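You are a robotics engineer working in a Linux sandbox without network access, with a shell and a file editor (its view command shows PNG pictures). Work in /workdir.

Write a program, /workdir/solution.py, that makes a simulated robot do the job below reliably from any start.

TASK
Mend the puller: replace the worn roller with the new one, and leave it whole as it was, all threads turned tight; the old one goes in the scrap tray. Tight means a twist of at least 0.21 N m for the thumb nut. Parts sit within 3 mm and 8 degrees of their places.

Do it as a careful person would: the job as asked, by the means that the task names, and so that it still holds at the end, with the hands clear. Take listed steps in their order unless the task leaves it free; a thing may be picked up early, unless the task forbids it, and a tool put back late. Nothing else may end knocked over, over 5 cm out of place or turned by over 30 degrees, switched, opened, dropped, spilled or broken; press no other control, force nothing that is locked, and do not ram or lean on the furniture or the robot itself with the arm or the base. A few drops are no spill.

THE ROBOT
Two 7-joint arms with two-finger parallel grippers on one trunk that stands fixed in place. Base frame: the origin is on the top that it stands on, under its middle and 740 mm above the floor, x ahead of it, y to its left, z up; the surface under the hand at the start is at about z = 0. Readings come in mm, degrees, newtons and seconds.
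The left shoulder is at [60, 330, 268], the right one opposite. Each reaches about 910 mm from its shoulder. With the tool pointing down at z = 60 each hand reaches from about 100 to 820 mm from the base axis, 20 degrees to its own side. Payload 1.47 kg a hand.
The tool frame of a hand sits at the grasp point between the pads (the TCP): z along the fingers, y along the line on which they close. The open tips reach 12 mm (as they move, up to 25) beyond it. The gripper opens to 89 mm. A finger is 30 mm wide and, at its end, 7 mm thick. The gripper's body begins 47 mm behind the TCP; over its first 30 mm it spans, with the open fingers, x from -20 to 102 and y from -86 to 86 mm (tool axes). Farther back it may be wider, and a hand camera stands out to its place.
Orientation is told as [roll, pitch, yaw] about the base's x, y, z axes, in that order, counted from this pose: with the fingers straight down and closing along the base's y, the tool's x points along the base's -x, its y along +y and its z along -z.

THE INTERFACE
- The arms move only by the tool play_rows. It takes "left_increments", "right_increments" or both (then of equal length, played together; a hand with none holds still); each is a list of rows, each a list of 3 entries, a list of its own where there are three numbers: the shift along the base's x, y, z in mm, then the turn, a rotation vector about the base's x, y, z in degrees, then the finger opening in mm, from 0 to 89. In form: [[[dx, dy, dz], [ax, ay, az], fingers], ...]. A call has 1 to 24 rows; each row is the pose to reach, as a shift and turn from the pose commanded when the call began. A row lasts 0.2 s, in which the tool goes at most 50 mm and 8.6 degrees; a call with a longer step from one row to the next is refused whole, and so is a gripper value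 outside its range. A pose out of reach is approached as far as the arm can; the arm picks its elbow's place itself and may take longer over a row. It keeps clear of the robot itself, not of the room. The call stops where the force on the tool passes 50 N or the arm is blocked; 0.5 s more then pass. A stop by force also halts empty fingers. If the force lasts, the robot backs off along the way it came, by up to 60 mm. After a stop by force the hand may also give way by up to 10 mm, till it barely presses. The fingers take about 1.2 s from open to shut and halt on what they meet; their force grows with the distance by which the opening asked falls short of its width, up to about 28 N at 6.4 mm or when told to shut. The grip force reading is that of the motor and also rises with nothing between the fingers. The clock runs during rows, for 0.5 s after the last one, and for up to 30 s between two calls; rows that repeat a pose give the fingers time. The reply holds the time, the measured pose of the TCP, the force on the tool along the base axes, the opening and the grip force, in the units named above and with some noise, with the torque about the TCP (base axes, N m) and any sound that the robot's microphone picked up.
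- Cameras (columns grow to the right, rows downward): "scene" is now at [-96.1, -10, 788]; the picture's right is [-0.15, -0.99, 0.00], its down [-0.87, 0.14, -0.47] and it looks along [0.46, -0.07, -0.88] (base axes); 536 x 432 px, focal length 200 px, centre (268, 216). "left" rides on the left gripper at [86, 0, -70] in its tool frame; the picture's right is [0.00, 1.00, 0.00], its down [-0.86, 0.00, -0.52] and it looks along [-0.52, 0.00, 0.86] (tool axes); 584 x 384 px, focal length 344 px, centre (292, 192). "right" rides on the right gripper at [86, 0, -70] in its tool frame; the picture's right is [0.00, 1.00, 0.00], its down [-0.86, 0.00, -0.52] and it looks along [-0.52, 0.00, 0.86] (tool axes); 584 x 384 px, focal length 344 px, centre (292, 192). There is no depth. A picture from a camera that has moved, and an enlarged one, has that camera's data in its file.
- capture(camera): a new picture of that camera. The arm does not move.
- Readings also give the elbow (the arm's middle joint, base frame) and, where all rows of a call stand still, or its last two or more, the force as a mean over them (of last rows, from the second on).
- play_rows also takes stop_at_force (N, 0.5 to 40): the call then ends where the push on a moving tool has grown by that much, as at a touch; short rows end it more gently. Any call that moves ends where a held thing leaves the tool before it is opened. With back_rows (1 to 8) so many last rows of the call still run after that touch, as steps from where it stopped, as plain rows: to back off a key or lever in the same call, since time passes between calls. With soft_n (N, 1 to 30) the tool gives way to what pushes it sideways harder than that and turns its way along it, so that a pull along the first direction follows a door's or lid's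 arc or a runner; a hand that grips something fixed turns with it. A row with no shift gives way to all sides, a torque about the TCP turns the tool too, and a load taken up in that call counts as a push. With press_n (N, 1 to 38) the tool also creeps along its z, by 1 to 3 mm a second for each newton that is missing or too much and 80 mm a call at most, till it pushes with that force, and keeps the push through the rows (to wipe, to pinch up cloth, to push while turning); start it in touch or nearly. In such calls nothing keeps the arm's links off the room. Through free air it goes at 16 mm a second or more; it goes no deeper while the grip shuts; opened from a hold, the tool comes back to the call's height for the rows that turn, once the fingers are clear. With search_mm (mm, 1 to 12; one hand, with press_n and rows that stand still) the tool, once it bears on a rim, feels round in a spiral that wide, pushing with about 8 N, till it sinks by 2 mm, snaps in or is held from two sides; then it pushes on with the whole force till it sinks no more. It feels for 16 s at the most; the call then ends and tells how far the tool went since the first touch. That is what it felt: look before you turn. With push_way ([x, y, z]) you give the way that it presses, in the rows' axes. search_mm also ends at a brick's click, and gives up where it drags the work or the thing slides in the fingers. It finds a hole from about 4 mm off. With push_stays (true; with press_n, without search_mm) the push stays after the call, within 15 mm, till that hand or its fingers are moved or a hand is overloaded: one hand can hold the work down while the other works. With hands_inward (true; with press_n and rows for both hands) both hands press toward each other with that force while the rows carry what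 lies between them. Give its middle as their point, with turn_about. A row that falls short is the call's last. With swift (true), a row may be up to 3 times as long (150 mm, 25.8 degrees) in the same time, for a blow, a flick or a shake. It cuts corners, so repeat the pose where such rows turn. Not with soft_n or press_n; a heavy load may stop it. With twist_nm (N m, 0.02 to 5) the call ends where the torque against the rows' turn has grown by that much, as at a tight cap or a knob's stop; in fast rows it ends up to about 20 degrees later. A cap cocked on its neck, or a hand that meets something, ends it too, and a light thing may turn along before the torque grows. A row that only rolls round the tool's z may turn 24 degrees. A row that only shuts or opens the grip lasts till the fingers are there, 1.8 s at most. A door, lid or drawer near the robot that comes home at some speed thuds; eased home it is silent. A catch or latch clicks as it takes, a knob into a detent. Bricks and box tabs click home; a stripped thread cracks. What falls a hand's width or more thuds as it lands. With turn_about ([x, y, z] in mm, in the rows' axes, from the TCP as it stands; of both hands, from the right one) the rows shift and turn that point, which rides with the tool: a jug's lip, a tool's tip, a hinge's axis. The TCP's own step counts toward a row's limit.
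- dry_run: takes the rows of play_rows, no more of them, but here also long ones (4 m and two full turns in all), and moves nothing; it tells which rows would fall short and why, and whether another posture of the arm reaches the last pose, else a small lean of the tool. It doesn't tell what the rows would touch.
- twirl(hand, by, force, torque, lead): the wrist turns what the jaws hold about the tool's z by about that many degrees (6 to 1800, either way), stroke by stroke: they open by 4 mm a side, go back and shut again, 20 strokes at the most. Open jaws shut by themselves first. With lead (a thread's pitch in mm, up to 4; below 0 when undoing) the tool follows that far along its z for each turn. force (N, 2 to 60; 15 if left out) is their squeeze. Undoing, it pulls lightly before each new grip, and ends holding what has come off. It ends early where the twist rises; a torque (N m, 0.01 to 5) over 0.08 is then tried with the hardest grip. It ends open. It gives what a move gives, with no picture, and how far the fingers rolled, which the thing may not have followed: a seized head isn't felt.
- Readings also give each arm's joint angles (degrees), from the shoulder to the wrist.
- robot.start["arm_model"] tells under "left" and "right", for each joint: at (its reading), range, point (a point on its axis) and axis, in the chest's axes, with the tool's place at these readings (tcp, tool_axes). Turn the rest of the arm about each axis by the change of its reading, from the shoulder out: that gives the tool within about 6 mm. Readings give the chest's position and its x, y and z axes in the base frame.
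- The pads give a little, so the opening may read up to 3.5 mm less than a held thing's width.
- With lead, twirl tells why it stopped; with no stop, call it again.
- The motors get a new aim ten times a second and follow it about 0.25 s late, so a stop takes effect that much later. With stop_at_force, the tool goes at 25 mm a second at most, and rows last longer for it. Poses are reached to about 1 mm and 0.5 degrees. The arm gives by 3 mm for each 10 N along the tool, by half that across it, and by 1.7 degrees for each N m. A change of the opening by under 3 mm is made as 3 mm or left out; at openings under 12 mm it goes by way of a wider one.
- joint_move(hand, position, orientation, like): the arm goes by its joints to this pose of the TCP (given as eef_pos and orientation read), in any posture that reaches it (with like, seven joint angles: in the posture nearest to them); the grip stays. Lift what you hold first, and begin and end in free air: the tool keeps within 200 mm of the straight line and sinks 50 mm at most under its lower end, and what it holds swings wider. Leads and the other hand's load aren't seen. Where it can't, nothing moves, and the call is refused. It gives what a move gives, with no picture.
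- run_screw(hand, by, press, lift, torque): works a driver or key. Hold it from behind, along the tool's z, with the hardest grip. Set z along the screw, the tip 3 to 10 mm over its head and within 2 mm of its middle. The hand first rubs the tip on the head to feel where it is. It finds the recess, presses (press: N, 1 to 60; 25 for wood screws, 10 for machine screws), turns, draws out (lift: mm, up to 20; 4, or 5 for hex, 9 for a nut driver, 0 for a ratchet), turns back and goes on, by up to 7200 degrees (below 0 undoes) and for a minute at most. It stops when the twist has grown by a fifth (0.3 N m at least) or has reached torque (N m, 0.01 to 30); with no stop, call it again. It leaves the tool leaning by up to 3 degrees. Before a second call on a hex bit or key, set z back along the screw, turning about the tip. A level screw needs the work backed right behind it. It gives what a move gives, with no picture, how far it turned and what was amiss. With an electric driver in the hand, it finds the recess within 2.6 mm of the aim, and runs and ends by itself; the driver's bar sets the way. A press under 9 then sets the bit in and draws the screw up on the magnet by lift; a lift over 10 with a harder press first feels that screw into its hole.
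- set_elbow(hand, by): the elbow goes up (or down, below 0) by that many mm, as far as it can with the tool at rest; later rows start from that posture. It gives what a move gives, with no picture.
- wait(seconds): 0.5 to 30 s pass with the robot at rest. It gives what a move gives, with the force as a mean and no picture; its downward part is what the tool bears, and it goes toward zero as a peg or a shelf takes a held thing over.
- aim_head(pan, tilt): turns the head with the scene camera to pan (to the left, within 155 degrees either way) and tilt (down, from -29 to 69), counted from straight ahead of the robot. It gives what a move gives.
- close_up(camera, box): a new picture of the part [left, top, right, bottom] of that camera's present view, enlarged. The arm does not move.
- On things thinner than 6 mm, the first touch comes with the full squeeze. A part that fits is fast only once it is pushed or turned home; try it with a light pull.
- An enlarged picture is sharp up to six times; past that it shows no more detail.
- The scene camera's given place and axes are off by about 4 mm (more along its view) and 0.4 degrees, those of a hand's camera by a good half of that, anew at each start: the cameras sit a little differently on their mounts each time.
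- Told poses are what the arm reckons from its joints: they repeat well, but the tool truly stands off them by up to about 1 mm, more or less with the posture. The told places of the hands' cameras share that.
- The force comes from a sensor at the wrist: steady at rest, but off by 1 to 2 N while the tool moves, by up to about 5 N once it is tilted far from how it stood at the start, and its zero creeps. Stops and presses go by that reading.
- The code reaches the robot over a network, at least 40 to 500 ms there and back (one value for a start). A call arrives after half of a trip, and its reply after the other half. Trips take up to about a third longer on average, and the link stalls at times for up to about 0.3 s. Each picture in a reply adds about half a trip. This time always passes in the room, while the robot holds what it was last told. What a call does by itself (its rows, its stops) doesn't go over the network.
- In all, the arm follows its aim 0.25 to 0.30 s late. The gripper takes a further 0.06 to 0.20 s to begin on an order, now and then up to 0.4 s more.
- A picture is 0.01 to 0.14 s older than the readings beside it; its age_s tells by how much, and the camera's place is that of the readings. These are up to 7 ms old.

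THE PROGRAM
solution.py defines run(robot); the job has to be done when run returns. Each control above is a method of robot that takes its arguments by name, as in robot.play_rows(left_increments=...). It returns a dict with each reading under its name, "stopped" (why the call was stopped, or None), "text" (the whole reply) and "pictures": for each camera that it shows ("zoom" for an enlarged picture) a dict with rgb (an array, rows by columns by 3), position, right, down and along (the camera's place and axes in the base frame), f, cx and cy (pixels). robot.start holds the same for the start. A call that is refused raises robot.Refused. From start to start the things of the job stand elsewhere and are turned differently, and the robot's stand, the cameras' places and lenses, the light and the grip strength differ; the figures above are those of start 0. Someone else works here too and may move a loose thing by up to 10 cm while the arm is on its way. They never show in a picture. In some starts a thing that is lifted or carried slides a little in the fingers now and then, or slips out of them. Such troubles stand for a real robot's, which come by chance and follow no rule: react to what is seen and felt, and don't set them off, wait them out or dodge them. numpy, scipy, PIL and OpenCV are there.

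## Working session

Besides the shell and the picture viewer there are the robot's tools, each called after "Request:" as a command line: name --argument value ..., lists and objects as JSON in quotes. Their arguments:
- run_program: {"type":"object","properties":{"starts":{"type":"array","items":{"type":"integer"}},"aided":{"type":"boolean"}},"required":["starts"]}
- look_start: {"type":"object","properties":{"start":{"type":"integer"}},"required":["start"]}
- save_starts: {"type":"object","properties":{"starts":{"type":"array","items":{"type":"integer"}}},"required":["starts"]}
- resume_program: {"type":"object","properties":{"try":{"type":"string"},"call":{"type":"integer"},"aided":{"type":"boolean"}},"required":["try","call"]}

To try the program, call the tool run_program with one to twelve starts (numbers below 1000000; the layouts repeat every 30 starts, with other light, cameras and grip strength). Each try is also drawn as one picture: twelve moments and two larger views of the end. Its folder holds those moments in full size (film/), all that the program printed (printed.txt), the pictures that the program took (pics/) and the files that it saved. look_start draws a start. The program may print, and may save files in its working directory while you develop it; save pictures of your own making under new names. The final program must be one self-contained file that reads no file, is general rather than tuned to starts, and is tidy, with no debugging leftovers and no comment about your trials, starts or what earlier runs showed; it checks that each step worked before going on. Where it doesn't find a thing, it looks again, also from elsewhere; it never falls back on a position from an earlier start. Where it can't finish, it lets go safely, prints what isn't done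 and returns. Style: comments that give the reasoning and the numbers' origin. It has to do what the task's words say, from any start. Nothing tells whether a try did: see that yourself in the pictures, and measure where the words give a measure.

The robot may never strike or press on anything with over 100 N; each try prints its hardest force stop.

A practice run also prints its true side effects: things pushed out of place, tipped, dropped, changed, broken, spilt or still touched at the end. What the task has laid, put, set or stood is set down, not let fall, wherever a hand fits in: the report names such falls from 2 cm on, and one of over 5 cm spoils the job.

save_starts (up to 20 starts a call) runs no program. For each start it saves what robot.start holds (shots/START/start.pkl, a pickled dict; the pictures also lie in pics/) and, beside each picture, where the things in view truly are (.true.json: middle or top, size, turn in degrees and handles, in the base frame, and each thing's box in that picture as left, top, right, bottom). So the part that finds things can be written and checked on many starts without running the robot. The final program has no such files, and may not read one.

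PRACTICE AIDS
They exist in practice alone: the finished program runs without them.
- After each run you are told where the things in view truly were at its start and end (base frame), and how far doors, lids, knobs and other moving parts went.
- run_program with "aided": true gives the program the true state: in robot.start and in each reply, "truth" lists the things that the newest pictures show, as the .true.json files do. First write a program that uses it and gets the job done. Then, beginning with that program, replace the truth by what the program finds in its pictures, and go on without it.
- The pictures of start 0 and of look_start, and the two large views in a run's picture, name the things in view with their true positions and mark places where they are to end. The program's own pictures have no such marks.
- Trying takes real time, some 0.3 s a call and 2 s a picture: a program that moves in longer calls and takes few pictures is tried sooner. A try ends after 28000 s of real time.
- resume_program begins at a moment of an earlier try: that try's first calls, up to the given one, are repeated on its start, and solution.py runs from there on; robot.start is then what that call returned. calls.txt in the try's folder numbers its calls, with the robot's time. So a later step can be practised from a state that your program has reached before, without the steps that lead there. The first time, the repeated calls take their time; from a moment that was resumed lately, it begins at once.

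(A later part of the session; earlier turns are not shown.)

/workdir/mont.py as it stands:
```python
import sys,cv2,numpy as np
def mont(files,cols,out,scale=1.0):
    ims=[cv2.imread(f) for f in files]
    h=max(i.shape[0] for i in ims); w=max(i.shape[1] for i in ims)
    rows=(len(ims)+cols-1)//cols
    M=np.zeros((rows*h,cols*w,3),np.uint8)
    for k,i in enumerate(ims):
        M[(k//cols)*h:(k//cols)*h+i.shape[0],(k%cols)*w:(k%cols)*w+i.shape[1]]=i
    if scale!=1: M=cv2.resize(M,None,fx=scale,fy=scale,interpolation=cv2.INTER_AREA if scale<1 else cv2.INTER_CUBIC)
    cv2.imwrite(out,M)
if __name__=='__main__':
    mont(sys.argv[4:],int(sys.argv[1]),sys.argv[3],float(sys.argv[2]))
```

View /workdir/view/a.png

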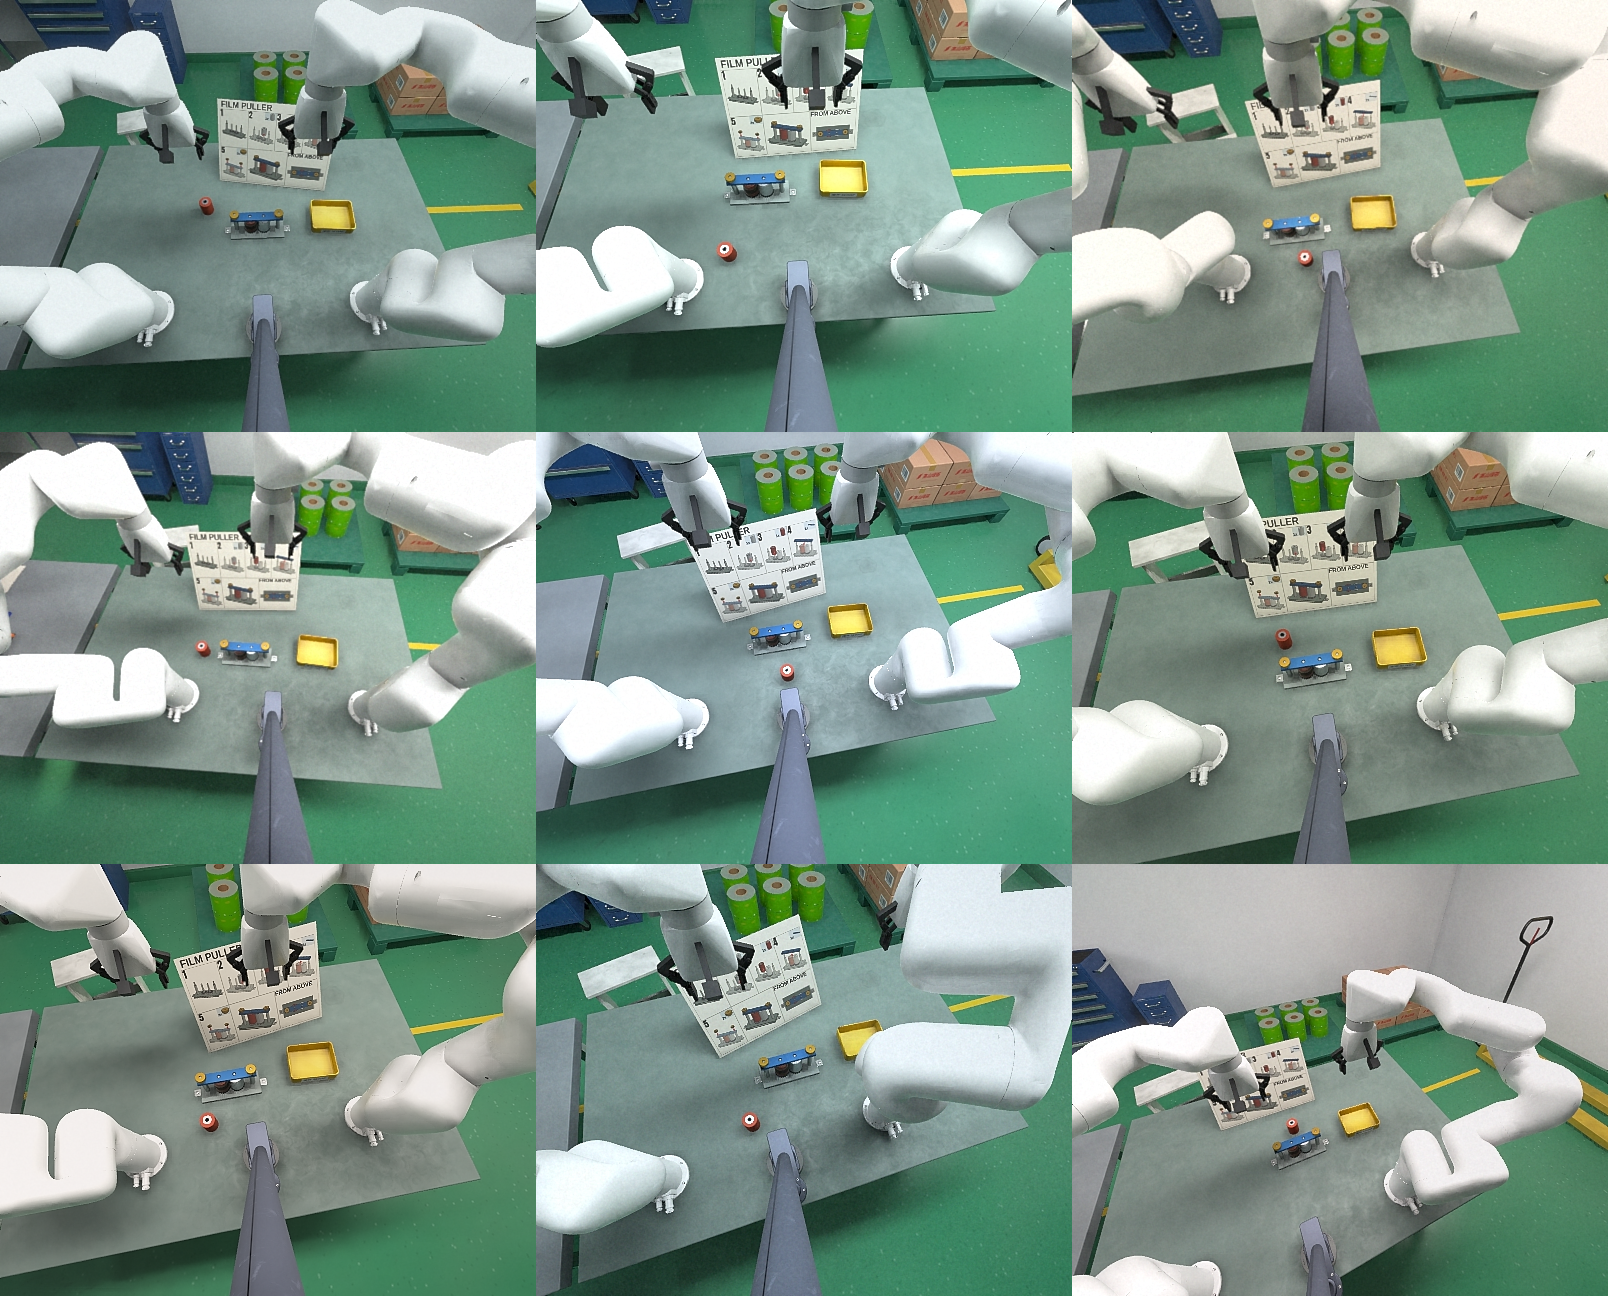

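```bash
cd /workdir; cat > solution.py <<'E'
import numpy as np
from scipy.spatial.transform import Rotation as Rot
R0=np.diag([-1.,1,-1])
def ori(r,h): return Rot.from_euler('xyz',r[h+'_orientation'],degrees=True)
def go(robot,r,h,p,rpy=(0,0,0),w=None):
    while True:
        p0=np.array(r[h+'_eef_pos']); d=np.array(p)-p0
        rv=(Rot.from_euler('xyz',rpy,degrees=True)*ori(r,h).inv()).as_rotvec(degrees=True)
        n=int(max(np.linalg.norm(d)/35,np.linalg.norm(rv)/7))+1
        m=min(n,24)
        rows=[[list(d*(i+1)/n),list(rv*(i+1)/n),w if w is not None else 89] for i in range(m)]
        r=robot.play_rows(**{h+'_increments':rows})
        print(r['text'][:600])
        if n<=24 or r['stopped']: return r
def run(robot):
    r=robot.start
    print(r.keys())
    print(r.get('truth'))
    r=go(robot,r,'right',[300,-330,350])
    r=go(robot,r,'left',[300,330,350])
    print(r.keys())
    c=robot.capture(camera='scene')
    print(c.keys(),c['text'])
    c=robot.close_up(camera='scene',box=[170,105,285,190])
    print(c['text'],{k:(v if k!='rgb' else v.shape) for k,v in c['pictures']['zoom'].items()})
    robot.close_up(camera='scene',box=[215,180,305,250])
    r=go(robot,r,'left',[420,30,300],(0,-20,0))
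    robot.capture(camera='left')
    r=go(robot,r,'left',[330,10,200])
    robot.capture(camera='left')
    c=robot.close_up(camera='left',box=[150,50,450,250])
    print(c['text'],{k:(v if k!='rgb' else v.shape) for k,v in c['pictures']['zoom'].items()})
    r=go(robot,r,'left',[260,10,170],(0,-25,0))
    robot.capture(camera='left')
    robot.close_up(camera='left',box=[150,90,450,290])
    r=go(robot,r,'left',[290,10,220],(0,30,0))
    robot.capture(camera='left')
    robot.close_up(camera='left',box=[150,90,450,290])
    r=go(robot,r,'left',[221,-89,160],(0,0,0))
    robot.capture(camera='left')
    robot.close_up(camera='left',box=[200,30,400,170])
E
```

```text
(no output)
```

Request:
run_program --starts '[0]' --aided true

```text
start 0: the program ran to its end; ended at 17 s after 19 calls; force stops 0; side effects: none; picture: runs/003_start0/film.png
truly, at the start (base frame, mm): knurled roller middle [330.0, -13.0, 52.0], turned -90.0 degrees; new roller middle [221.0, -89.0, 30.0], turned -5.0 degrees; bearing bridge middle [330.0, 10.0, 89.0], turned -90.0 degrees; thumb nut middle [330.0, 82.0, 102.0], turned -90.0 degrees; thumb nut middle [330.0, -62.0, 102.0], turned -90.0 degrees; worn roller middle [330.0, 33.0, 52.0], turned -90.0 degrees; scrap tray top [360.0, -260.0, 4.0], turned -94.0 degrees; film puller leaflet middle [624.0, 37.0, 133.0], turned -96.0 degrees; scrap tray middle [360.0, -260.0, 20.0], turned -94.0 degrees
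truly, at the end (base frame, mm): knurled roller middle [330.0, -13.0, 52.0], turned -90.0 degrees; new roller middle [221.0, -89.0, 30.0], turned -5.0 degrees; bearing bridge middle [330.0, 10.0, 89.0], turned -90.0 degrees; thumb nut middle [330.0, 82.0, 102.0], turned -90.0 degrees; thumb nut middle [330.0, -62.0, 102.0], turned -90.0 degrees; worn roller middle [330.0, 33.0, 52.0], turned -90.0 degrees; scrap tray top [360.0, -260.0, 4.0], turned -94.0 degrees; scrap tray middle [360.0, -260.0, 20.0], turned -94.0 degrees; film puller leaflet middle [624.0, 37.0, 133.0], turned -96.0 degrees
 angles: [42.1, -7.7, 7.7, 130.0, 1.0, 57.8, -131.0]
left_elbow: [64.0, 317.1, 565.1]
right_eef_pos: [299.6, -330.0, 350.0]
right_orientation: [-0.2, 0.0, 0.0]
right_contact_force: [0.2, 0.3, -0.1]
right_moment: [-0.04, 0.04, 0.0]
right_grip_width: 88.8
right_gripper_force: 0.0
right_joint angles: [52.5, -56.9, -27.4, 132.9, -23.1, 100.1, -147.6]
right_elbow: [-55.0, -519.0, 467.2]
left joints all
1.92 times; it has an f, cx and cy of its own {'position': array([244.3,   8.6, 271.1]), 'right': array([0.0018, 1.    , 0.0028]), 'down': array([ 0.8557, -0.003 ,  0.5174]), 'along': array([ 0.5174,  0.0015, -0.8557]), 'f': 659.9, 'cx': 276.6, 'cy': 272.6, 'age_s': 0.048, 'rgb': (384, 584, 3)}
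t: 12.2
left_eef_pos: [259.7, 9.4, 169.5]
left_orientation: [-0.5, -24.8, 0.2]
left_contact_force: [0.2, 0.1, 0.0]
left_moment: [-0.01, 0.02, -0.02]
left_grip_width: 88.8
left_gripper_force: 0.1
left_joint angles: [42.3, -21.4, 25.3, 151.5, -21.5, 39.6, -97.3]
left_elbow: [-1.0, 355.8, 558.0]
right_eef_pos: [299.6, -330.0, 350.0]
right_orientation: [-0.2, 0.0, 0.0]
right_contact_force: [0.1, 0.3, 0.0]
right_moment: [-0.05, 0.03, 0.01]
right_grip_width: 88.8
right_gripper_force: 0.0
right_joint angles: [52.5, -56.9, -27.4, 132.9, -23.1, 100.1, -147.6]
right_elbow: [-55.0, -519.0, 467.2]
left jo
t: 14.8
left_eef_pos: [290.6, 9.4, 220.9]
left_orientation: [0.2, 29.7, -0.1]
left_contact_force: [0.1, 0.1, -0.2]
left_moment: [-0.02, 0.03, 0.01]
left_grip_width: 88.8
left_gripper_force: 0.1
left_joint angles: [42.7, 3.2, -0.1, 114.8, 19.5, 85.2, -143.2]
left_elbow: [111.0, 283.1, 557.9]
right_eef_pos: [299.7, -330.0, 350.0]
right_orientation: [-0.2, 0.0, 0.0]
right_contact_force: [0.2, 0.3, 0.0]
right_moment: [-0.05, 0.03, 0.01]
right_grip_width: 88.8
right_gripper_force: 0.0
right_joint angles: [52.5, -56.9, -27.4, 132.9, -23.1, 100.1, -147.6]
right_elbow: [-55.0, -519.0, 467.2]
left join
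t: 16.6
left_eef_pos: [220.6, -88.8, 159.6]
left_orientation: [-0.1, 0.3, 0.0]
left_contact_force: [0.0, 0.3, 0.2]
left_moment: [-0.04, 0.01, 0.0]
left_grip_width: 88.8
left_gripper_force: 0.1
left_joint angles: [55.2, 0.9, 13.8, 127.9, 0.1, 51.3, -111.1]
left_elbow: [81.0, 277.1, 560.0]
right_eef_pos: [299.6, -330.0, 350.0]
right_orientation: [-0.2, 0.0, 0.0]
right_contact_force: [0.2, 0.4, 0.0]
right_moment: [-0.06, 0.04, 0.0]
right_grip_width: 88.8
right_gripper_force: 0.1
right_joint angles: [52.5, -56.9, -27.4, 132.9, -23.1, 100.1, -147.6]
right_elbow: [-55.0, -519.0, 467.2]
left joints a
```

```bash
cd /workdir; ls -R runs/003_start0; cat runs/003_start0/calls.txt | cut -c1-200; head -c 5000 runs/003_start0/printed.txt
```

```text
runs/003_start0:
calls.txt
film
film.png
pics
printed.txt
solution.py

runs/003_start0/film:
00_0s.png
01_0s.png
02_4s.png
03_4s.png
04_4s.png
05_10s.png
06_10s.png
07_15s.png
08_15s.png
09_15s.png
10_17s.png
11_17s.png

runs/003_start0/pics:
000_left.json
000_left.png
000_right.json
000_right.png
000_scene.json
000_scene.png
003_scene.json
003_scene.png
004_zoom.json
004_zoom.png
005_zoom.json
005_zoom.png
007_left.json
007_left.png
010_left.json
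010_left.png
011_zoom.json
011_zoom.png
013_left.json
013_left.png
014_zoom.json
014_zoom.png
017_left.json
017_left.png
018_zoom.json
018_zoom.png
020_left.json
020_left.png
021_zoom.json
021_zoom.png
1 2.0 s play_rows
2 4.3 s play_rows
3 4.4 s capture
4 4.5 s close_up
5 4.6 s close_up
6 8.2 s play_rows
7 8.2 s capture
8 9.7 s play_rows
9 9.8 s capture
10 9.9 s close_up
11 12.2 s play_rows
12 12.2 s capture
13 12.4 s close_up
14 14.8 s play_rows
15 14.8 s capture
16 14.9 s close_up
17 16.6 s play_rows
18 16.7 s capture
19 16.8 s close_up
dict_keys(['stopped', 'text', 't', 'left_eef_pos', 'left_orientation', 'left_contact_force', 'left_moment', 'left_grip_width', 'left_gripper_force', 'left_joint angles', 'left_elbow', 'right_eef_pos', 'right_orientation', 'right_contact_force', 'right_moment', 'right_grip_width', 'right_gripper_force', 'right_joint angles', 'right_elbow', 'chest position', 'chest axes', 'head pan, tilt', 'truth', 'pictures', 'arm_model'])
[{'name': 'knurled roller', 'centre': [330.0, -13.0, 52.0], 'size': [44.0, 43.0, 60.0], 'yaw': -90.0, 'tilt': 0, 'foot_top_z': [22.0, 82.0]}, {'name': 'new roller', 'centre': [221.0, -89.0, 30.0], 'size': [44.0, 43.0, 60.0], 'yaw': -5.0, 'tilt': 0, 'foot_top_z': [0.0, 60.0]}, {'name': 'bearing bridge', 'centre': [330.0, 10.0, 89.0], 'size': [172.0, 30.0, 10.0], 'yaw': -90.0, 'tilt': 0, 'foot_top_z': [84.0, 94.0]}, {'name': 'thumb nut', 'centre': [330.0, 82.0, 102.0], 'size': [30.0, 30.0, 16.0], 'yaw': -90.0, 'tilt': 0, 'foot_top_z': [94.0, 110.0]}, {'name': 'thumb nut', 'centre': [330.0, -62.0, 102.0], 'size': [30.0, 30.0, 16.0], 'yaw': -90.0, 'tilt': 0, 'foot_top_z': [94.0, 110.0]}, {'name': 'worn roller', 'centre': [330.0, 33.0, 52.0], 'size': [44.0, 43.0, 60.0], 'yaw': -90.0, 'tilt': 0, 'foot_top_z': [22.0, 82.0]},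 {'name': 'scrap tray', 'top': [360.0, -260.0, 4.0], 'size': [144.0, 114.0], 'yaw': -94.0}, {'name': 'film puller leaflet', 'centre': [624.0, 37.0, 133.0], 'size': [420.0, 193.0, 265.0], 'yaw': -96.0, 'tilt': 0, 'foot_top_z': [0.0, 265.0]}, {'name': 'scrap tray', 'centre': [360.0, -260.0, 20.0], 'size': [150.0, 120.0, 40.0], 'yaw': -94.0, 'tilt': 0, 'foot_top_z': [0.0, 40.0]}]
t: 2.0
left_eef_pos: [382.0, 86.1, 336.9]
left_orientation: [0.0, 0.0, 0.0]
left_contact_force: [0.0, -0.1, 0.0]
left_moment: [0.01, 0.0, 0.0]
left_grip_width: 88.8
left_gripper_force: 0.0
left_joint angles: [37.3, -14.5, -0.1, 114.2, 0.0, 80.3, -142.8]
left_elbow: [42.1, 344.1, 565.1]
right_eef_pos: [299.7, -329.9, 350.2]
right_orientation: [-0.1, 0.0, 0.0]
right_contact_force: [0.1, 0.2, 0.0]
right_moment: [-0.05, 0.01, 0.0]
right_grip_width: 88.8
right_gripper_force: 0.1
right_joint angles: [52.5, -56.9, -27.4, 132.8, -23.1, 100.1, -147.5]
right_elbow: [-55.0, -519.0, 467.2]
right joints al
t: 4.3
left_eef_pos: [299.4, 330.1, 349.7]
left_orientation: [-0.1, 0.0, 0.0]
left_contact_force: [0.2, 0.1, 0.1]
left_moment: [-0.01, 0.03, 0.0]
left_grip_width: 88.8
left_gripper_force: 0.1
left_joint angles: [29.8, -49.8, -17.0, 134.1, -12.9, 94.3, -162.4]
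left_elbow: [-99.2, 438.0, 496.0]
right_eef_pos: [299.6, -329.9, 350.0]
right_orientation: [-0.1, 0.0, 0.0]
right_contact_force: [0.1, 0.3, 0.0]
right_moment: [-0.05, 0.03, 0.0]
right_grip_width: 88.8
right_gripper_force: 0.1
right_joint angles: [52.5, -56.9, -27.4, 132.9, -23.1, 100.1, -147.6]
right_elbow: [-55.0, -519.0, 467.2]
left joi
dict_keys(['stopped', 'text', 't', 'left_eef_pos', 'left_orientation', 'left_contact_force', 'left_moment', 'left_grip_width', 'left_gripper_force', 'left_joint angles', 'left_elbow', 'right_eef_pos', 'right_orientation', 'right_contact_force', 'right_moment', 'right_grip_width', 'right_gripper_force', 'right_joint angles', 'right_elbow', "left joints allow a turn about the tool's z of", 'chest position', 'chest axes', 'head pan, tilt', 'truth', 'pictures'])
dict_keys(['stopped', 'text', 'taken', 'truth', 'pictures']) taken
4.66 times; it has an f, cx and cy of its own {'position': array([-96.1, -10. , 788. ]), 'right': array([-0.154 , -0.9881,  0.    ]), 'down': array([-0.8736,  0.1362, -0.4672]), 'along': array([ 0.4616, -0.072 , -0.8841]), 'f': 930.8, 'cx': 456.8, 'cy': 535.3, 'age_s': 0.039, 'rgb': (432, 536, 3)}
t: 8.2
left_eef_pos: [420.7, 31.2, 299.9]
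left_orientation: [0.1, -20.0, 0.1]
left_contact_force: [0.2, 0.2, 0.3]
left_moment: [-0.02, 0.04, -0.02]
left_grip_width: 88.8
left_gripper_force: 0.0
left_joint angles: [37.8, -13.0, 7.1, 123.7, -15.1, 55.8, -127.9]
left_elbow: [44.1, 333.9, 565.0]
right_eef_pos: [299.6, -329.9, 350.0]
right_orientation: [-0.1, 0.0, 0.0]
right_contact_force: [0.1, 0.3, -0.2]
right_moment: [-0.05, 0.02, 0.01]
right_grip_width: 88.8
right_gripper_force: 0.1
right_joint angles: [52.5, -56.9, -27.4, 132.9, -23.1, 100.1, -147.6]
right_elbow: [-55.0, -519.0, 467.2]
left jo
t: 9.7
left_eef_pos: [330.0, 9.2, 200.6]
left_orientation: [0.2, -0.1, -0.2]
left_contact_force: [0.1, 0.0, -0.1]
left_moment: [0.0, 0.02, 0.0]
left_grip_width: 88.8
left_gripper_force: 0.1
left_joint angles: [42.1, -7.7, 7.7, 130.0, 1.0, 57.8, -131.0]
left_elbow: [64.0, 317.1, 565.1]
right_eef_pos: [299.6, -330.0, 350.0]
right_orientation: [-0.2, 0.0, 0.0]
right_contact_force: [0.2, 0.3, -0.1]
right_moment: [-0.04, 0.04, 0.0]
right_grip_width: 88.8
right_gripper_force: 0.0
right_joint angles: [52.5, -56.9, -27.4, 132.9, -23.1, 100.1, -147.6]
right_elbow: [-55.0, -519.0, 467.2]
left joints all
1.92 times; it has an f, cx and cy of its own {'position': array([244.3,   8.6, 271.1]), 'right': array([0.0018, 1.    , 0.0028]), '
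```

View /workdir/runs/003_start0/film.png

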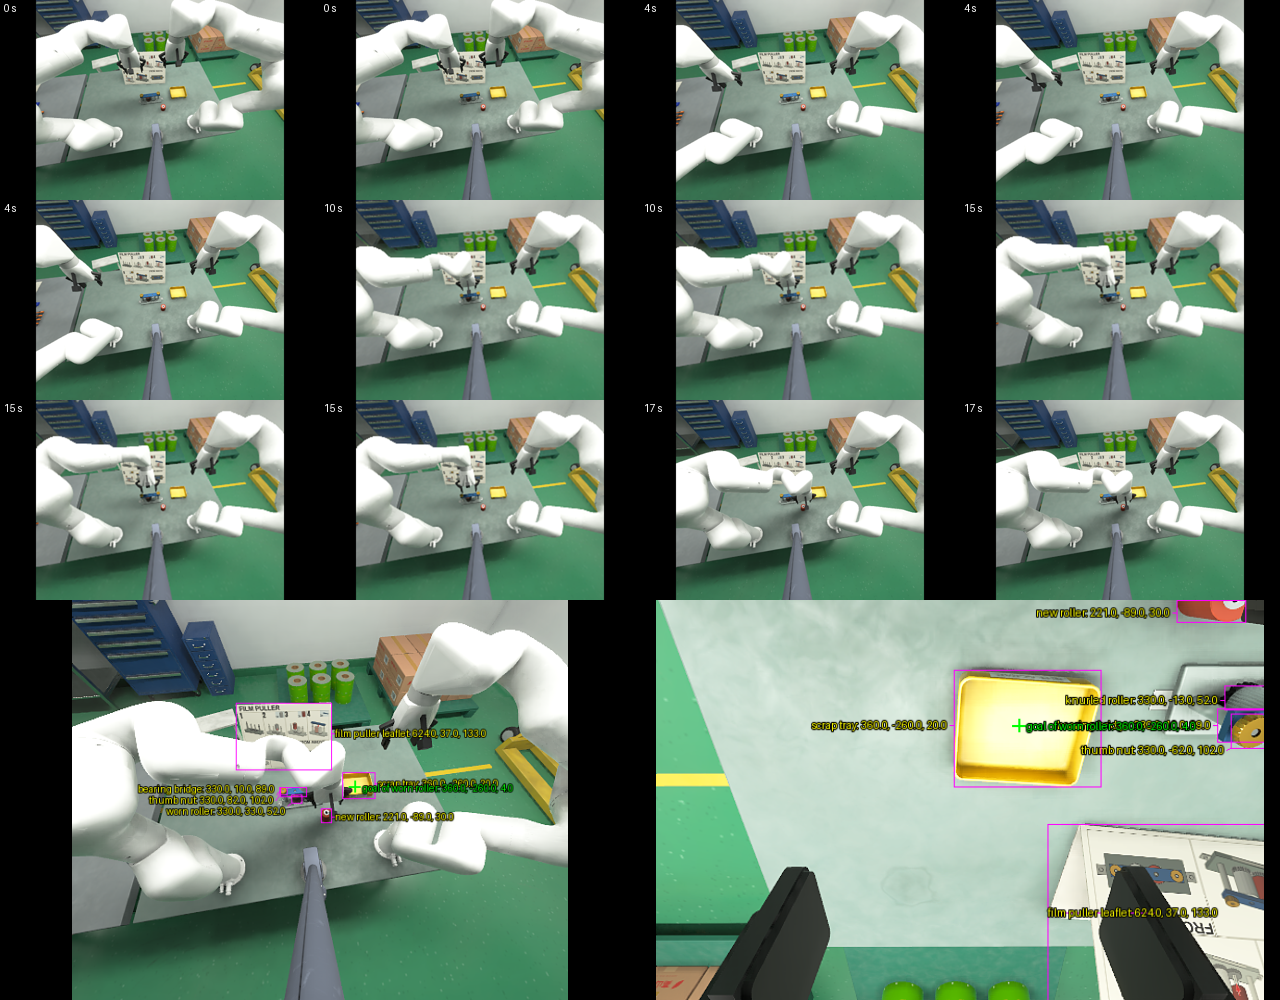

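```bash
cd /workdir; P=runs/003_start0/pics; python3 mont.py 3 1 view/a.png $P/004_zoom.png $P/005_zoom.png $P/007_left.png $P/010_left.png $P/011_zoom.png $P/013_left.png $P/014_zoom.png $P/017_left.png $P/018_zoom.png $P/020_left.png $P/021_zoom.png; python3 mont.py 1 2.5 view/b.png $P/004_zoom.png; grep -n "allow" runs/003_start0/printed.txt | head
```

```text
39:dict_keys(['stopped', 'text', 't', 'left_eef_pos', 'left_orientation', 'left_contact_force', 'left_moment', 'left_grip_width', 'left_gripper_force', 'left_joint angles', 'left_elbow', 'right_eef_pos', 'right_orientation', 'right_contact_force', 'right_moment', 'right_grip_width', 'right_gripper_force', 'right_joint angles', 'right_elbow', "left joints allow a turn about the tool's z of", 'chest position', 'chest axes', 'head pan, tilt', 'truth', 'pictures'])
```

View /workdir/view/a.png

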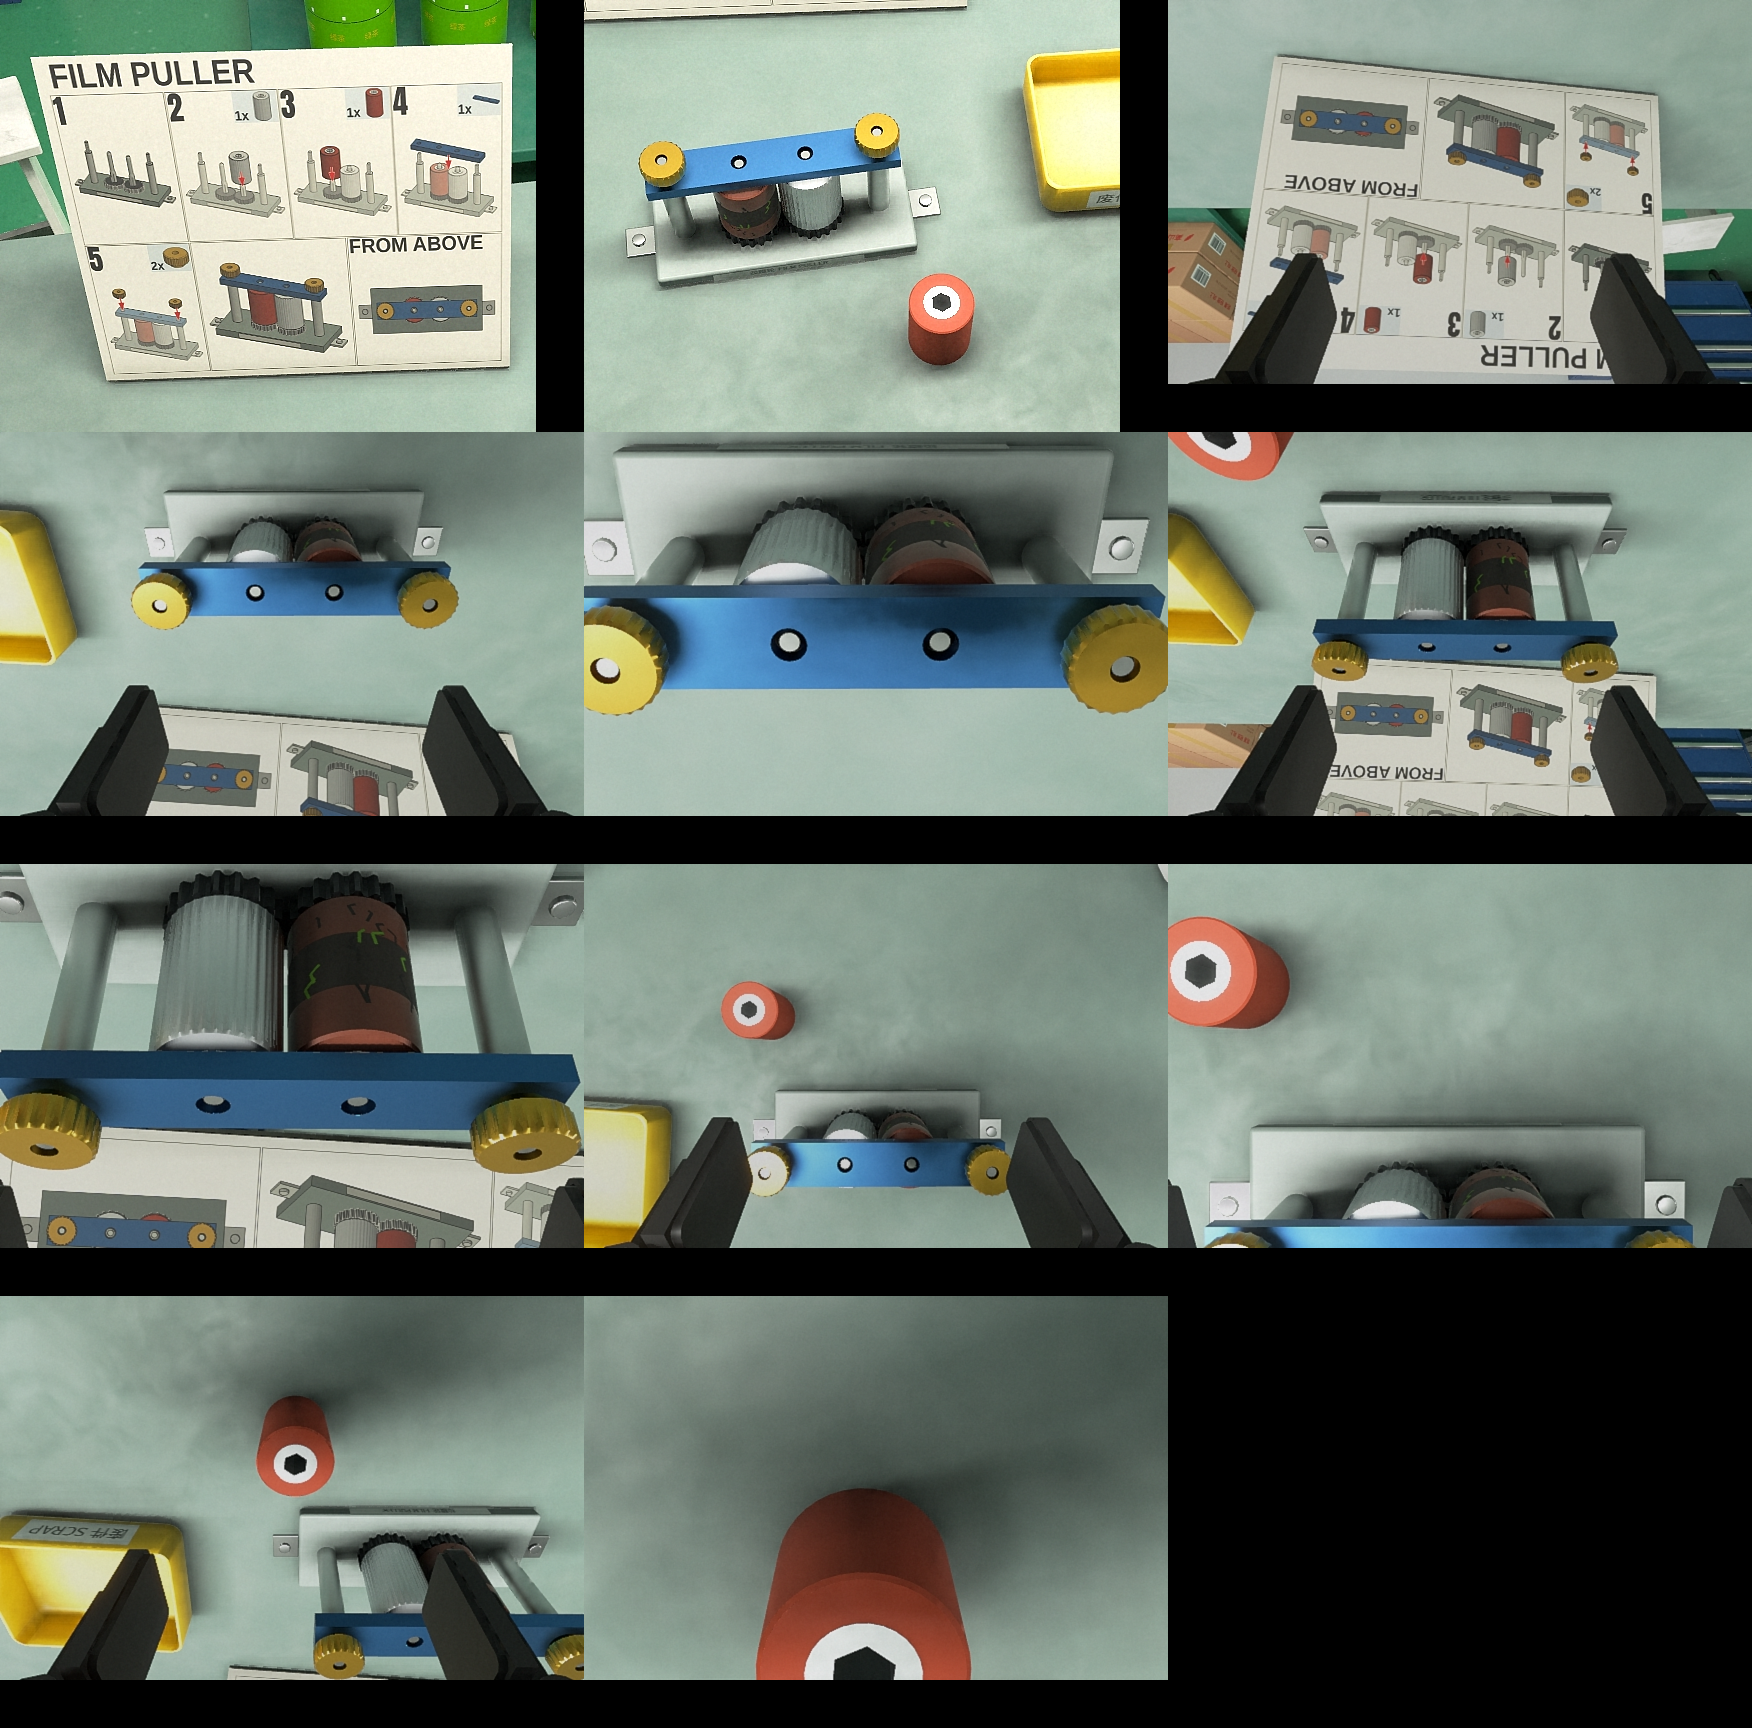

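View /workdir/view/b.png

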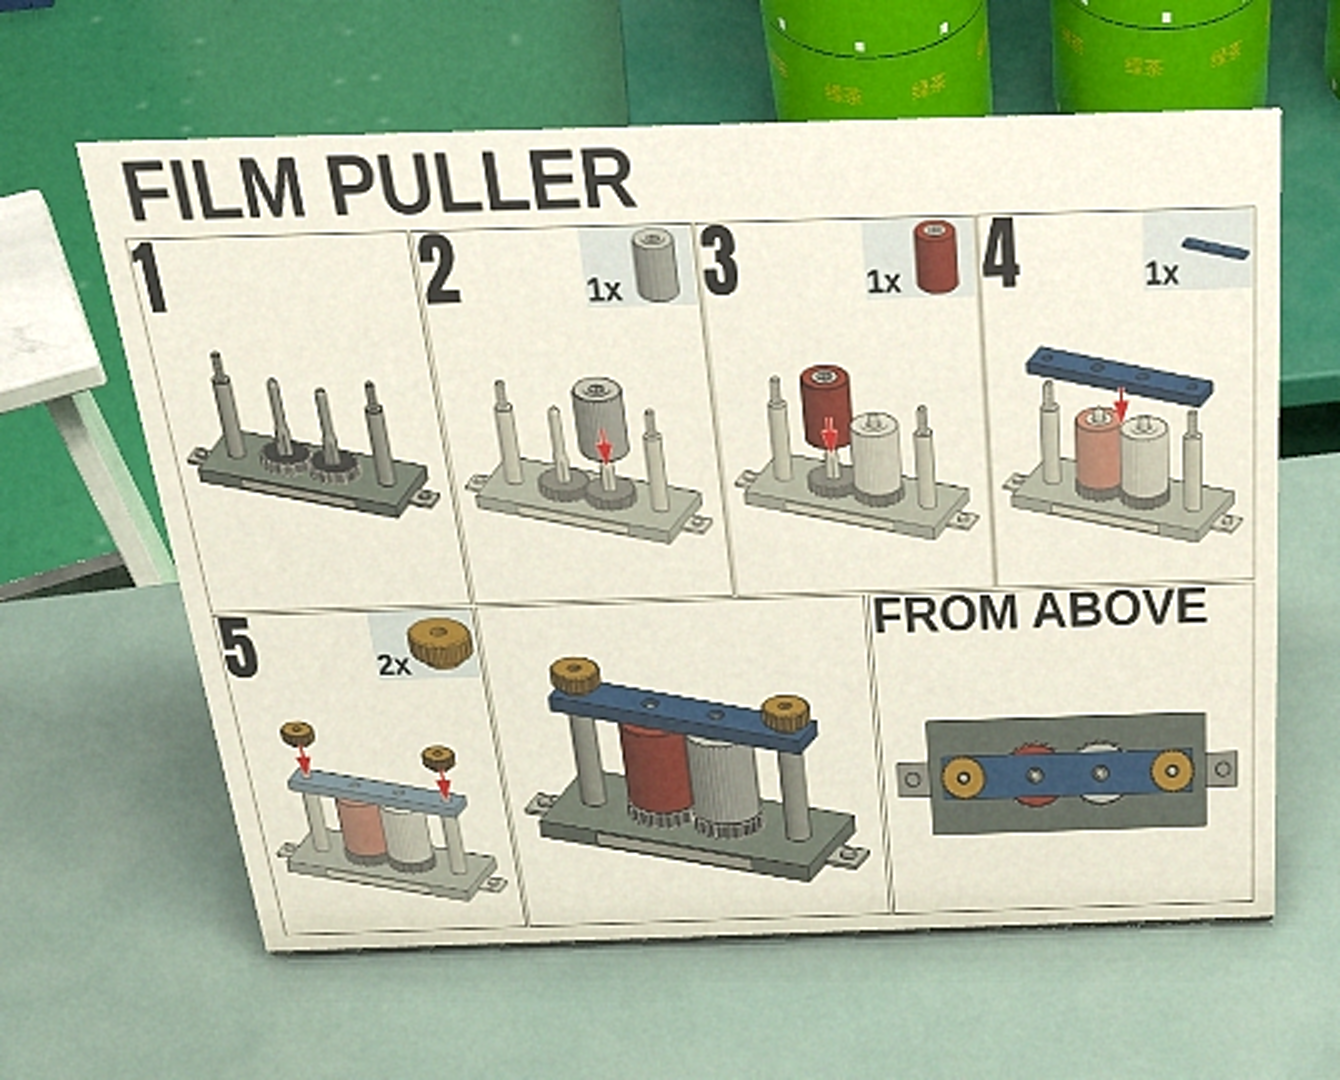

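```bash
cd /workdir; cat > lib0.py <<'E'
import numpy as np
from scipy.spatial.transform import Rotation as Rot
class A:
    def __init__(s,robot):
        s.robot=robot; s.r=robot.start; s.w={'left':s.r['left_grip_width'],'right':s.r['right_grip_width']}
        for h in s.w: 
            if s.w[h]>88: s.w[h]=89
    def show(s,h,tag=''):
        r=s.r
        extra=[l for l in r['text'].split('\n') if not l.startswith(('t:','left_','right_','chest','head pan'))]
        print(tag,'t',r['t'],h,r[h+'_eef_pos'],r[h+'_orientation'],'F',r[h+'_contact_force'],'M',r[h+'_moment'],'w',r[h+'_grip_width'],r[h+'_gripper_force'],'j7',r[h+'_joint angles'][6],r['stopped'],extra,flush=True)
    def pos(s,h): return np.array(s.r[h+'_eef_pos'])
    def ori(s,h): return Rot.from_euler('xyz',s.r[h+'_orientation'],degrees=True)
    def rows(s,h,rows,tag='',**k):
        rows=[[[float(x) for x in a],[float(x) for x in b],float(c)] for a,b,c in rows]
        s.r=s.robot.play_rows(**{h+'_increments':rows},**k); s.w[h]=rows[-1][2]; s.show(h,tag); return s.r
    def rel(s,h,d,rv=(0,0,0),w=None,step=35,tag='rel',**k):
        d=np.array(d,float); rv=np.array(rv,float)
        n=min(24,int(max(np.linalg.norm(d)/step,np.linalg.norm(rv)/8))+1)
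        w=s.w[h] if w is None else w
        return s.rows(h,[[d*(i+1)/n,rv*(i+1)/n,w] for i in range(n)],tag,**k)
    def go(s,h,p,rpy=(0,0,0),w=None,fine=0,**k):
        for _ in range(1+fine):
            d=np.array(p)-s.pos(h)
            rv=(Rot.from_euler('xyz',rpy,degrees=True)*s.ori(h).inv()).as_rotvec(degrees=True)
            s.rel(h,d,rv,w,tag='go',**k)
    def grip(s,h,w): return s.rows(h,[[(0,0,0),(0,0,0),w]]*3,'grip')
    def call(s,name,h,**k):
        s.r=getattr(s.robot,name)(**k); s.show(h,name); return s.r
    def truth(s,cam='scene',names=('thumb','bearing','worn','new')):
        c=s.robot.capture(camera=cam)
        for t in c.get('truth',[]):
            if t['name'].startswith(names): print('   ',t['name'],t['centre'],t['yaw'],t['tilt'])
E
cat > mk.sh <<'E'
#!/bin/bash
cat lib0.py $1 > solution.py
E
chmod +x mk.sh
cat > e1.py <<'E'
def run(robot):
    a=A(robot); h='left'
    a.go('right',[300,-330,350])
    a.go(h,[330,82,200],(0,0,90),w=48,fine=3)
    robot.capture(camera=h)
    a.go(h,[330,82,121],(0,0,90),fine=3)
    robot.capture(camera=h)
    a.grip(h,0)
    a.call('wait',h,seconds=1)
    robot.capture(camera=h)
    a.truth()
    a.call('twirl',h,hand=h,by=-360,force=30,lead=-1.25)
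    a.truth(h)
    a.call('twirl',h,hand=h,by=-720,force=30,lead=-1.25)
    a.truth(h)
    a.call('twirl',h,hand=h,by=-1800,force=30,lead=-1.25)
    a.truth(h)
E
./mk.sh e1.py
```

```text
(no output)
```

Request:
run_program --starts '[0]' --aided true

```text
start 0: the program ran to its end; ended at 177 s after 21 calls; force stops 0; side effects: none; picture: runs/004_start0/film.png
truly, at the start (base frame, mm): knurled roller middle [330.0, -13.0, 52.0], turned -90.0 degrees; new roller middle [221.0, -89.0, 30.0], turned -5.0 degrees; bearing bridge middle [330.0, 10.0, 89.0], turned -90.0 degrees; thumb nut middle [330.0, 82.0, 102.0], turned -90.0 degrees; thumb nut middle [330.0, -62.0, 102.0], turned -90.0 degrees; worn roller middle [330.0, 33.0, 52.0], turned -90.0 degrees; scrap tray top [360.0, -260.0, 4.0], turned -94.0 degrees; film puller leaflet middle [624.0, 37.0, 133.0], turned -96.0 degrees; scrap tray middle [360.0, -260.0, 20.0], turned -94.0 degrees
truly, at the end (base frame, mm): knurled roller middle [330.0, -13.0, 52.0], turned -90.0 degrees; new roller middle [221.0, -89.0, 30.0], turned -5.0 degrees; bearing bridge middle [330.0, 10.0, 89.0], turned -90.0 degrees; thumb nut middle [330.0, 82.0, 108.0], turned -19.0 degrees; thumb nut middle [330.0, -62.0, 102.0], turned -90.0 degrees; worn roller middle [330.0, 33.0, 52.0], turned -90.0 degrees; scrap tray top [360.0, -260.0, 4.0], turned -94.0 degrees; film puller leaflet middle [624.0, 37.0, 133.0], turned -96.0 degrees; scrap tray middle [360.0, -260.0, 20.0], turned -94.0 degrees
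eft joints allow a turn about the tool's z of: [130.0, -270.0]"]
go t 9.0 left [329.9, 82.3, 121.3] [0.0, -0.2, 89.7] F [-0.2, 0.3, 0.1] M [-0.04, -0.02, 0.0] w 47.5 0.1 j7 -50.6 None ["left joints allow a turn about the tool's z of: [130.0, -270.0]"]
go t 9.8 left [330.1, 81.6, 120.8] [0.1, 0.3, 90.1] F [0.0, 0.1, 0.1] M [-0.02, 0.0, 0.0] w 47.5 0.0 j7 -50.7 None ["left joints allow a turn about the tool's z of: [130.0, -270.0]"]
go t 10.6 left [330.2, 81.6, 120.9] [0.0, -0.2, 90.1] F [-0.1, 0.1, 0.0] M [-0.01, -0.01, 0.0] w 47.5 0.1 j7 -50.0 None ["left joints allow a turn about the tool's z of: [130.0, -270.0]"]
go t 11.4 left [330.1, 81.6, 120.8] [0.0, -0.2, 90.1] F [0.0, 0.1, -0.1] M [-0.01, 0.01, 0.0] w 47.5 0.1 j7 -50.1 None ["left joints allow a turn about the tool's z of: [130.0, -270.0]"]
grip t 14.2 left [330.0, 82.7, 121.2] [0.1, 0.0, 90.1] F [0.3, -0.5, 0.0] M [0.03, -0.02, 0.09] w 30.0 28.3 j7 -50.5 None ["left joints allow a turn about the tool's z of: [130.0, -270.0]"]
wait t 15.8 left [330.0, 82.7, 121.2] [0.1, 0.0, 90.0] F [0.0, -0.3, 0.0] M [0.01, -0.01, 0.08] w 30.0 27.9 j7 -50.5 None []
    new roller [221.0, -89.0, 30.0] -5.0 0
    bearing bridge [330.0, 10.0, 89.0] -90.0 0
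    thumb nut [330.0, 82.0, 102.0] -90.0 0
    thumb nut [330.0, -62.0, 102.0] -90.0 0
    worn roller [330.0, 33.0, 52.0] -90.0 0
twirl t 43.8 left [329.8, 82.1, 122.5] [0.0, 0.3, -90.0] F [0.0, 0.2, 0.0] M [-0.03, 0.0, 0.0] w 44.9 0.1 j7 116.5 None ['fingers rolled: -360.0', 'strokes: 3']
    new roller [221.0, -89.0, 30.0] -5.0 0
    bearing bridge [330.0, 10.0, 89.0] -90.0 0
    thumb nut [330.0, 82.0, 103.0] -90.0 0
    thumb nut [330.0, -62.0, 102.0] -90.0 0
    worn roller [330.0, 33.0, 52.0] -90.0 0
twirl t 109.0 left [330.1, 82.0, 125.4] [-0.8, 0.6, -89.9] F [0.2, 0.1, -0.1] M [-0.03, 0.03, 0.0] w 44.9 0.0 j7 118.2 None ['fingers rolled: -720.0', 'strokes: 5']
    new roller [221.0, -89.0, 30.0] -5.0 0
    bearing bridge [330.0, 10.0, 89.0] -90.0 0
    thumb nut [330.0, 82.0, 106.0] -90.0 0
    thumb nut [330.0, -62.0, 102.0] -90.0 0
    worn roller [330.0, 33.0, 52.0] -90.0 0
twirl t 176.9 left [330.1, 82.0, 128.5] [-0.3, 1.1, -19.5] F [0.0, 0.1, 0.0] M [-0.03, -0.01, 0.0] w 45.1 0.1 j7 175.8 None ['fingers rolled: -790.0', 'strokes: 5']
    new roller [221.0, -89.0, 30.0] -5.0 0
    bearing bridge [330.0, 10.0, 89.0] -90.0 0
    thumb nut [330.0, 82.0, 108.0] -19.0 0
    thumb nut [330.0, -62.0, 102.0] -90.0 0
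    worn roller [330.0, 33.0, 52.0] -90.0 0
```

```bash
cd /workdir; cut -c1-220 runs/004_start0/printed.txt | head -12; P=runs/004_start0/pics; ls $P/*.png; python3 mont.py 3 1 view/a.png $(ls $P/*left.png | tail -n +2)
```

```text
go t 2.0 right [299.7, -329.9, 350.2] [-0.1, 0.0, 0.0] F [0.1, 0.2, 0.0] M [-0.05, 0.01, 0.0] w 88.8 0.1 j7 -147.5 None ["right joints allow a turn about the tool's z of: [360.0, -100.0]"]
go t 5.0 left [329.7, 82.3, 199.9] [0.0, -0.2, 90.3] F [0.1, 0.1, 0.2] M [-0.02, 0.02, 0.0] w 47.5 0.0 j7 -51.3 None ["left joints allow a turn about the tool's z of: [130.0, -270.0]"]
go t 5.8 left [330.9, 81.5, 200.1] [0.0, 0.4, 89.6] F [0.2, 0.0, 0.0] M [0.01, 0.03, 0.0] w 47.5 0.0 j7 -52.3 None ["left joints allow a turn about the tool's z of: [130.0, -270.0]"]
go t 6.6 left [329.4, 81.9, 199.8] [0.0, -0.1, 90.1] F [0.1, -0.1, 0.2] M [0.01, 0.0, 0.0] w 47.5 0.1 j7 -51.4 None ["left joints allow a turn about the tool's z of: [130.0, -270.0]"]
go t 7.5 left [330.1, 82.4, 199.7] [0.0, -0.1, 90.2] F [0.0, 0.0, 0.0] M [0.0, 0.01, 0.0] w 47.5 0.1 j7 -51.4 None ["left joints allow a turn about the tool's z of: [130.0, -270.0]"]
go t 9.0 left [329.9, 82.3, 121.3] [0.0, -0.2, 89.7] F [-0.2, 0.3, 0.1] M [-0.04, -0.02, 0.0] w 47.5 0.1 j7 -50.6 None ["left joints allow a turn about the tool's z of: [130.0, -270.0]"]
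go t 9.8 left [330.1, 81.6, 120.8] [0.1, 0.3, 90.1] F [0.0, 0.1, 0.1] M [-0.02, 0.0, 0.0] w 47.5 0.0 j7 -50.7 None ["left joints allow a turn about the tool's z of: [130.0, -270.0]"]
go t 10.6 left [330.2, 81.6, 120.9] [0.0, -0.2, 90.1] F [-0.1, 0.1, 0.0] M [-0.01, -0.01, 0.0] w 47.5 0.1 j7 -50.0 None ["left joints allow a turn about the tool's z of: [130.0, -270.0]"]
go t 11.4 left [330.1, 81.6, 120.8] [0.0, -0.2, 90.1] F [0.0, 0.1, -0.1] M [-0.01, 0.01, 0.0] w 47.5 0.1 j7 -50.1 None ["left joints allow a turn about the tool's z of: [130.0, -270.0]"]
grip t 14.2 left [330.0, 82.7, 121.2] [0.1, 0.0, 90.1] F [0.3, -0.5, 0.0] M [0.03, -0.02, 0.09] w 30.0 28.3 j7 -50.5 None ["left joints allow a turn about the tool's z of: [130.0, -270.0]"]
wait t 15.8 left [330.0, 82.7, 121.2] [0.1, 0.0, 90.0] F [0.0, -0.3, 0.0] M [0.01, -0.01, 0.08] w 30.0 27.9 j7 -50.5 None []
    new roller [221.0, -89.0, 30.0] -5.0 0
runs/004_start0/pics/000_left.png
runs/004_start0/pics/000_right.png
runs/004_start0/pics/000_scene.png
runs/004_start0/pics/007_left.png
runs/004_start0/pics/013_left.png
runs/004_start0/pics/016_left.png
runs/004_start0/pics/017_scene.png
runs/004_start0/pics/020_left.png
runs/004_start0/pics/023_left.png
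runs/004_start0/pics/026_left.png
```

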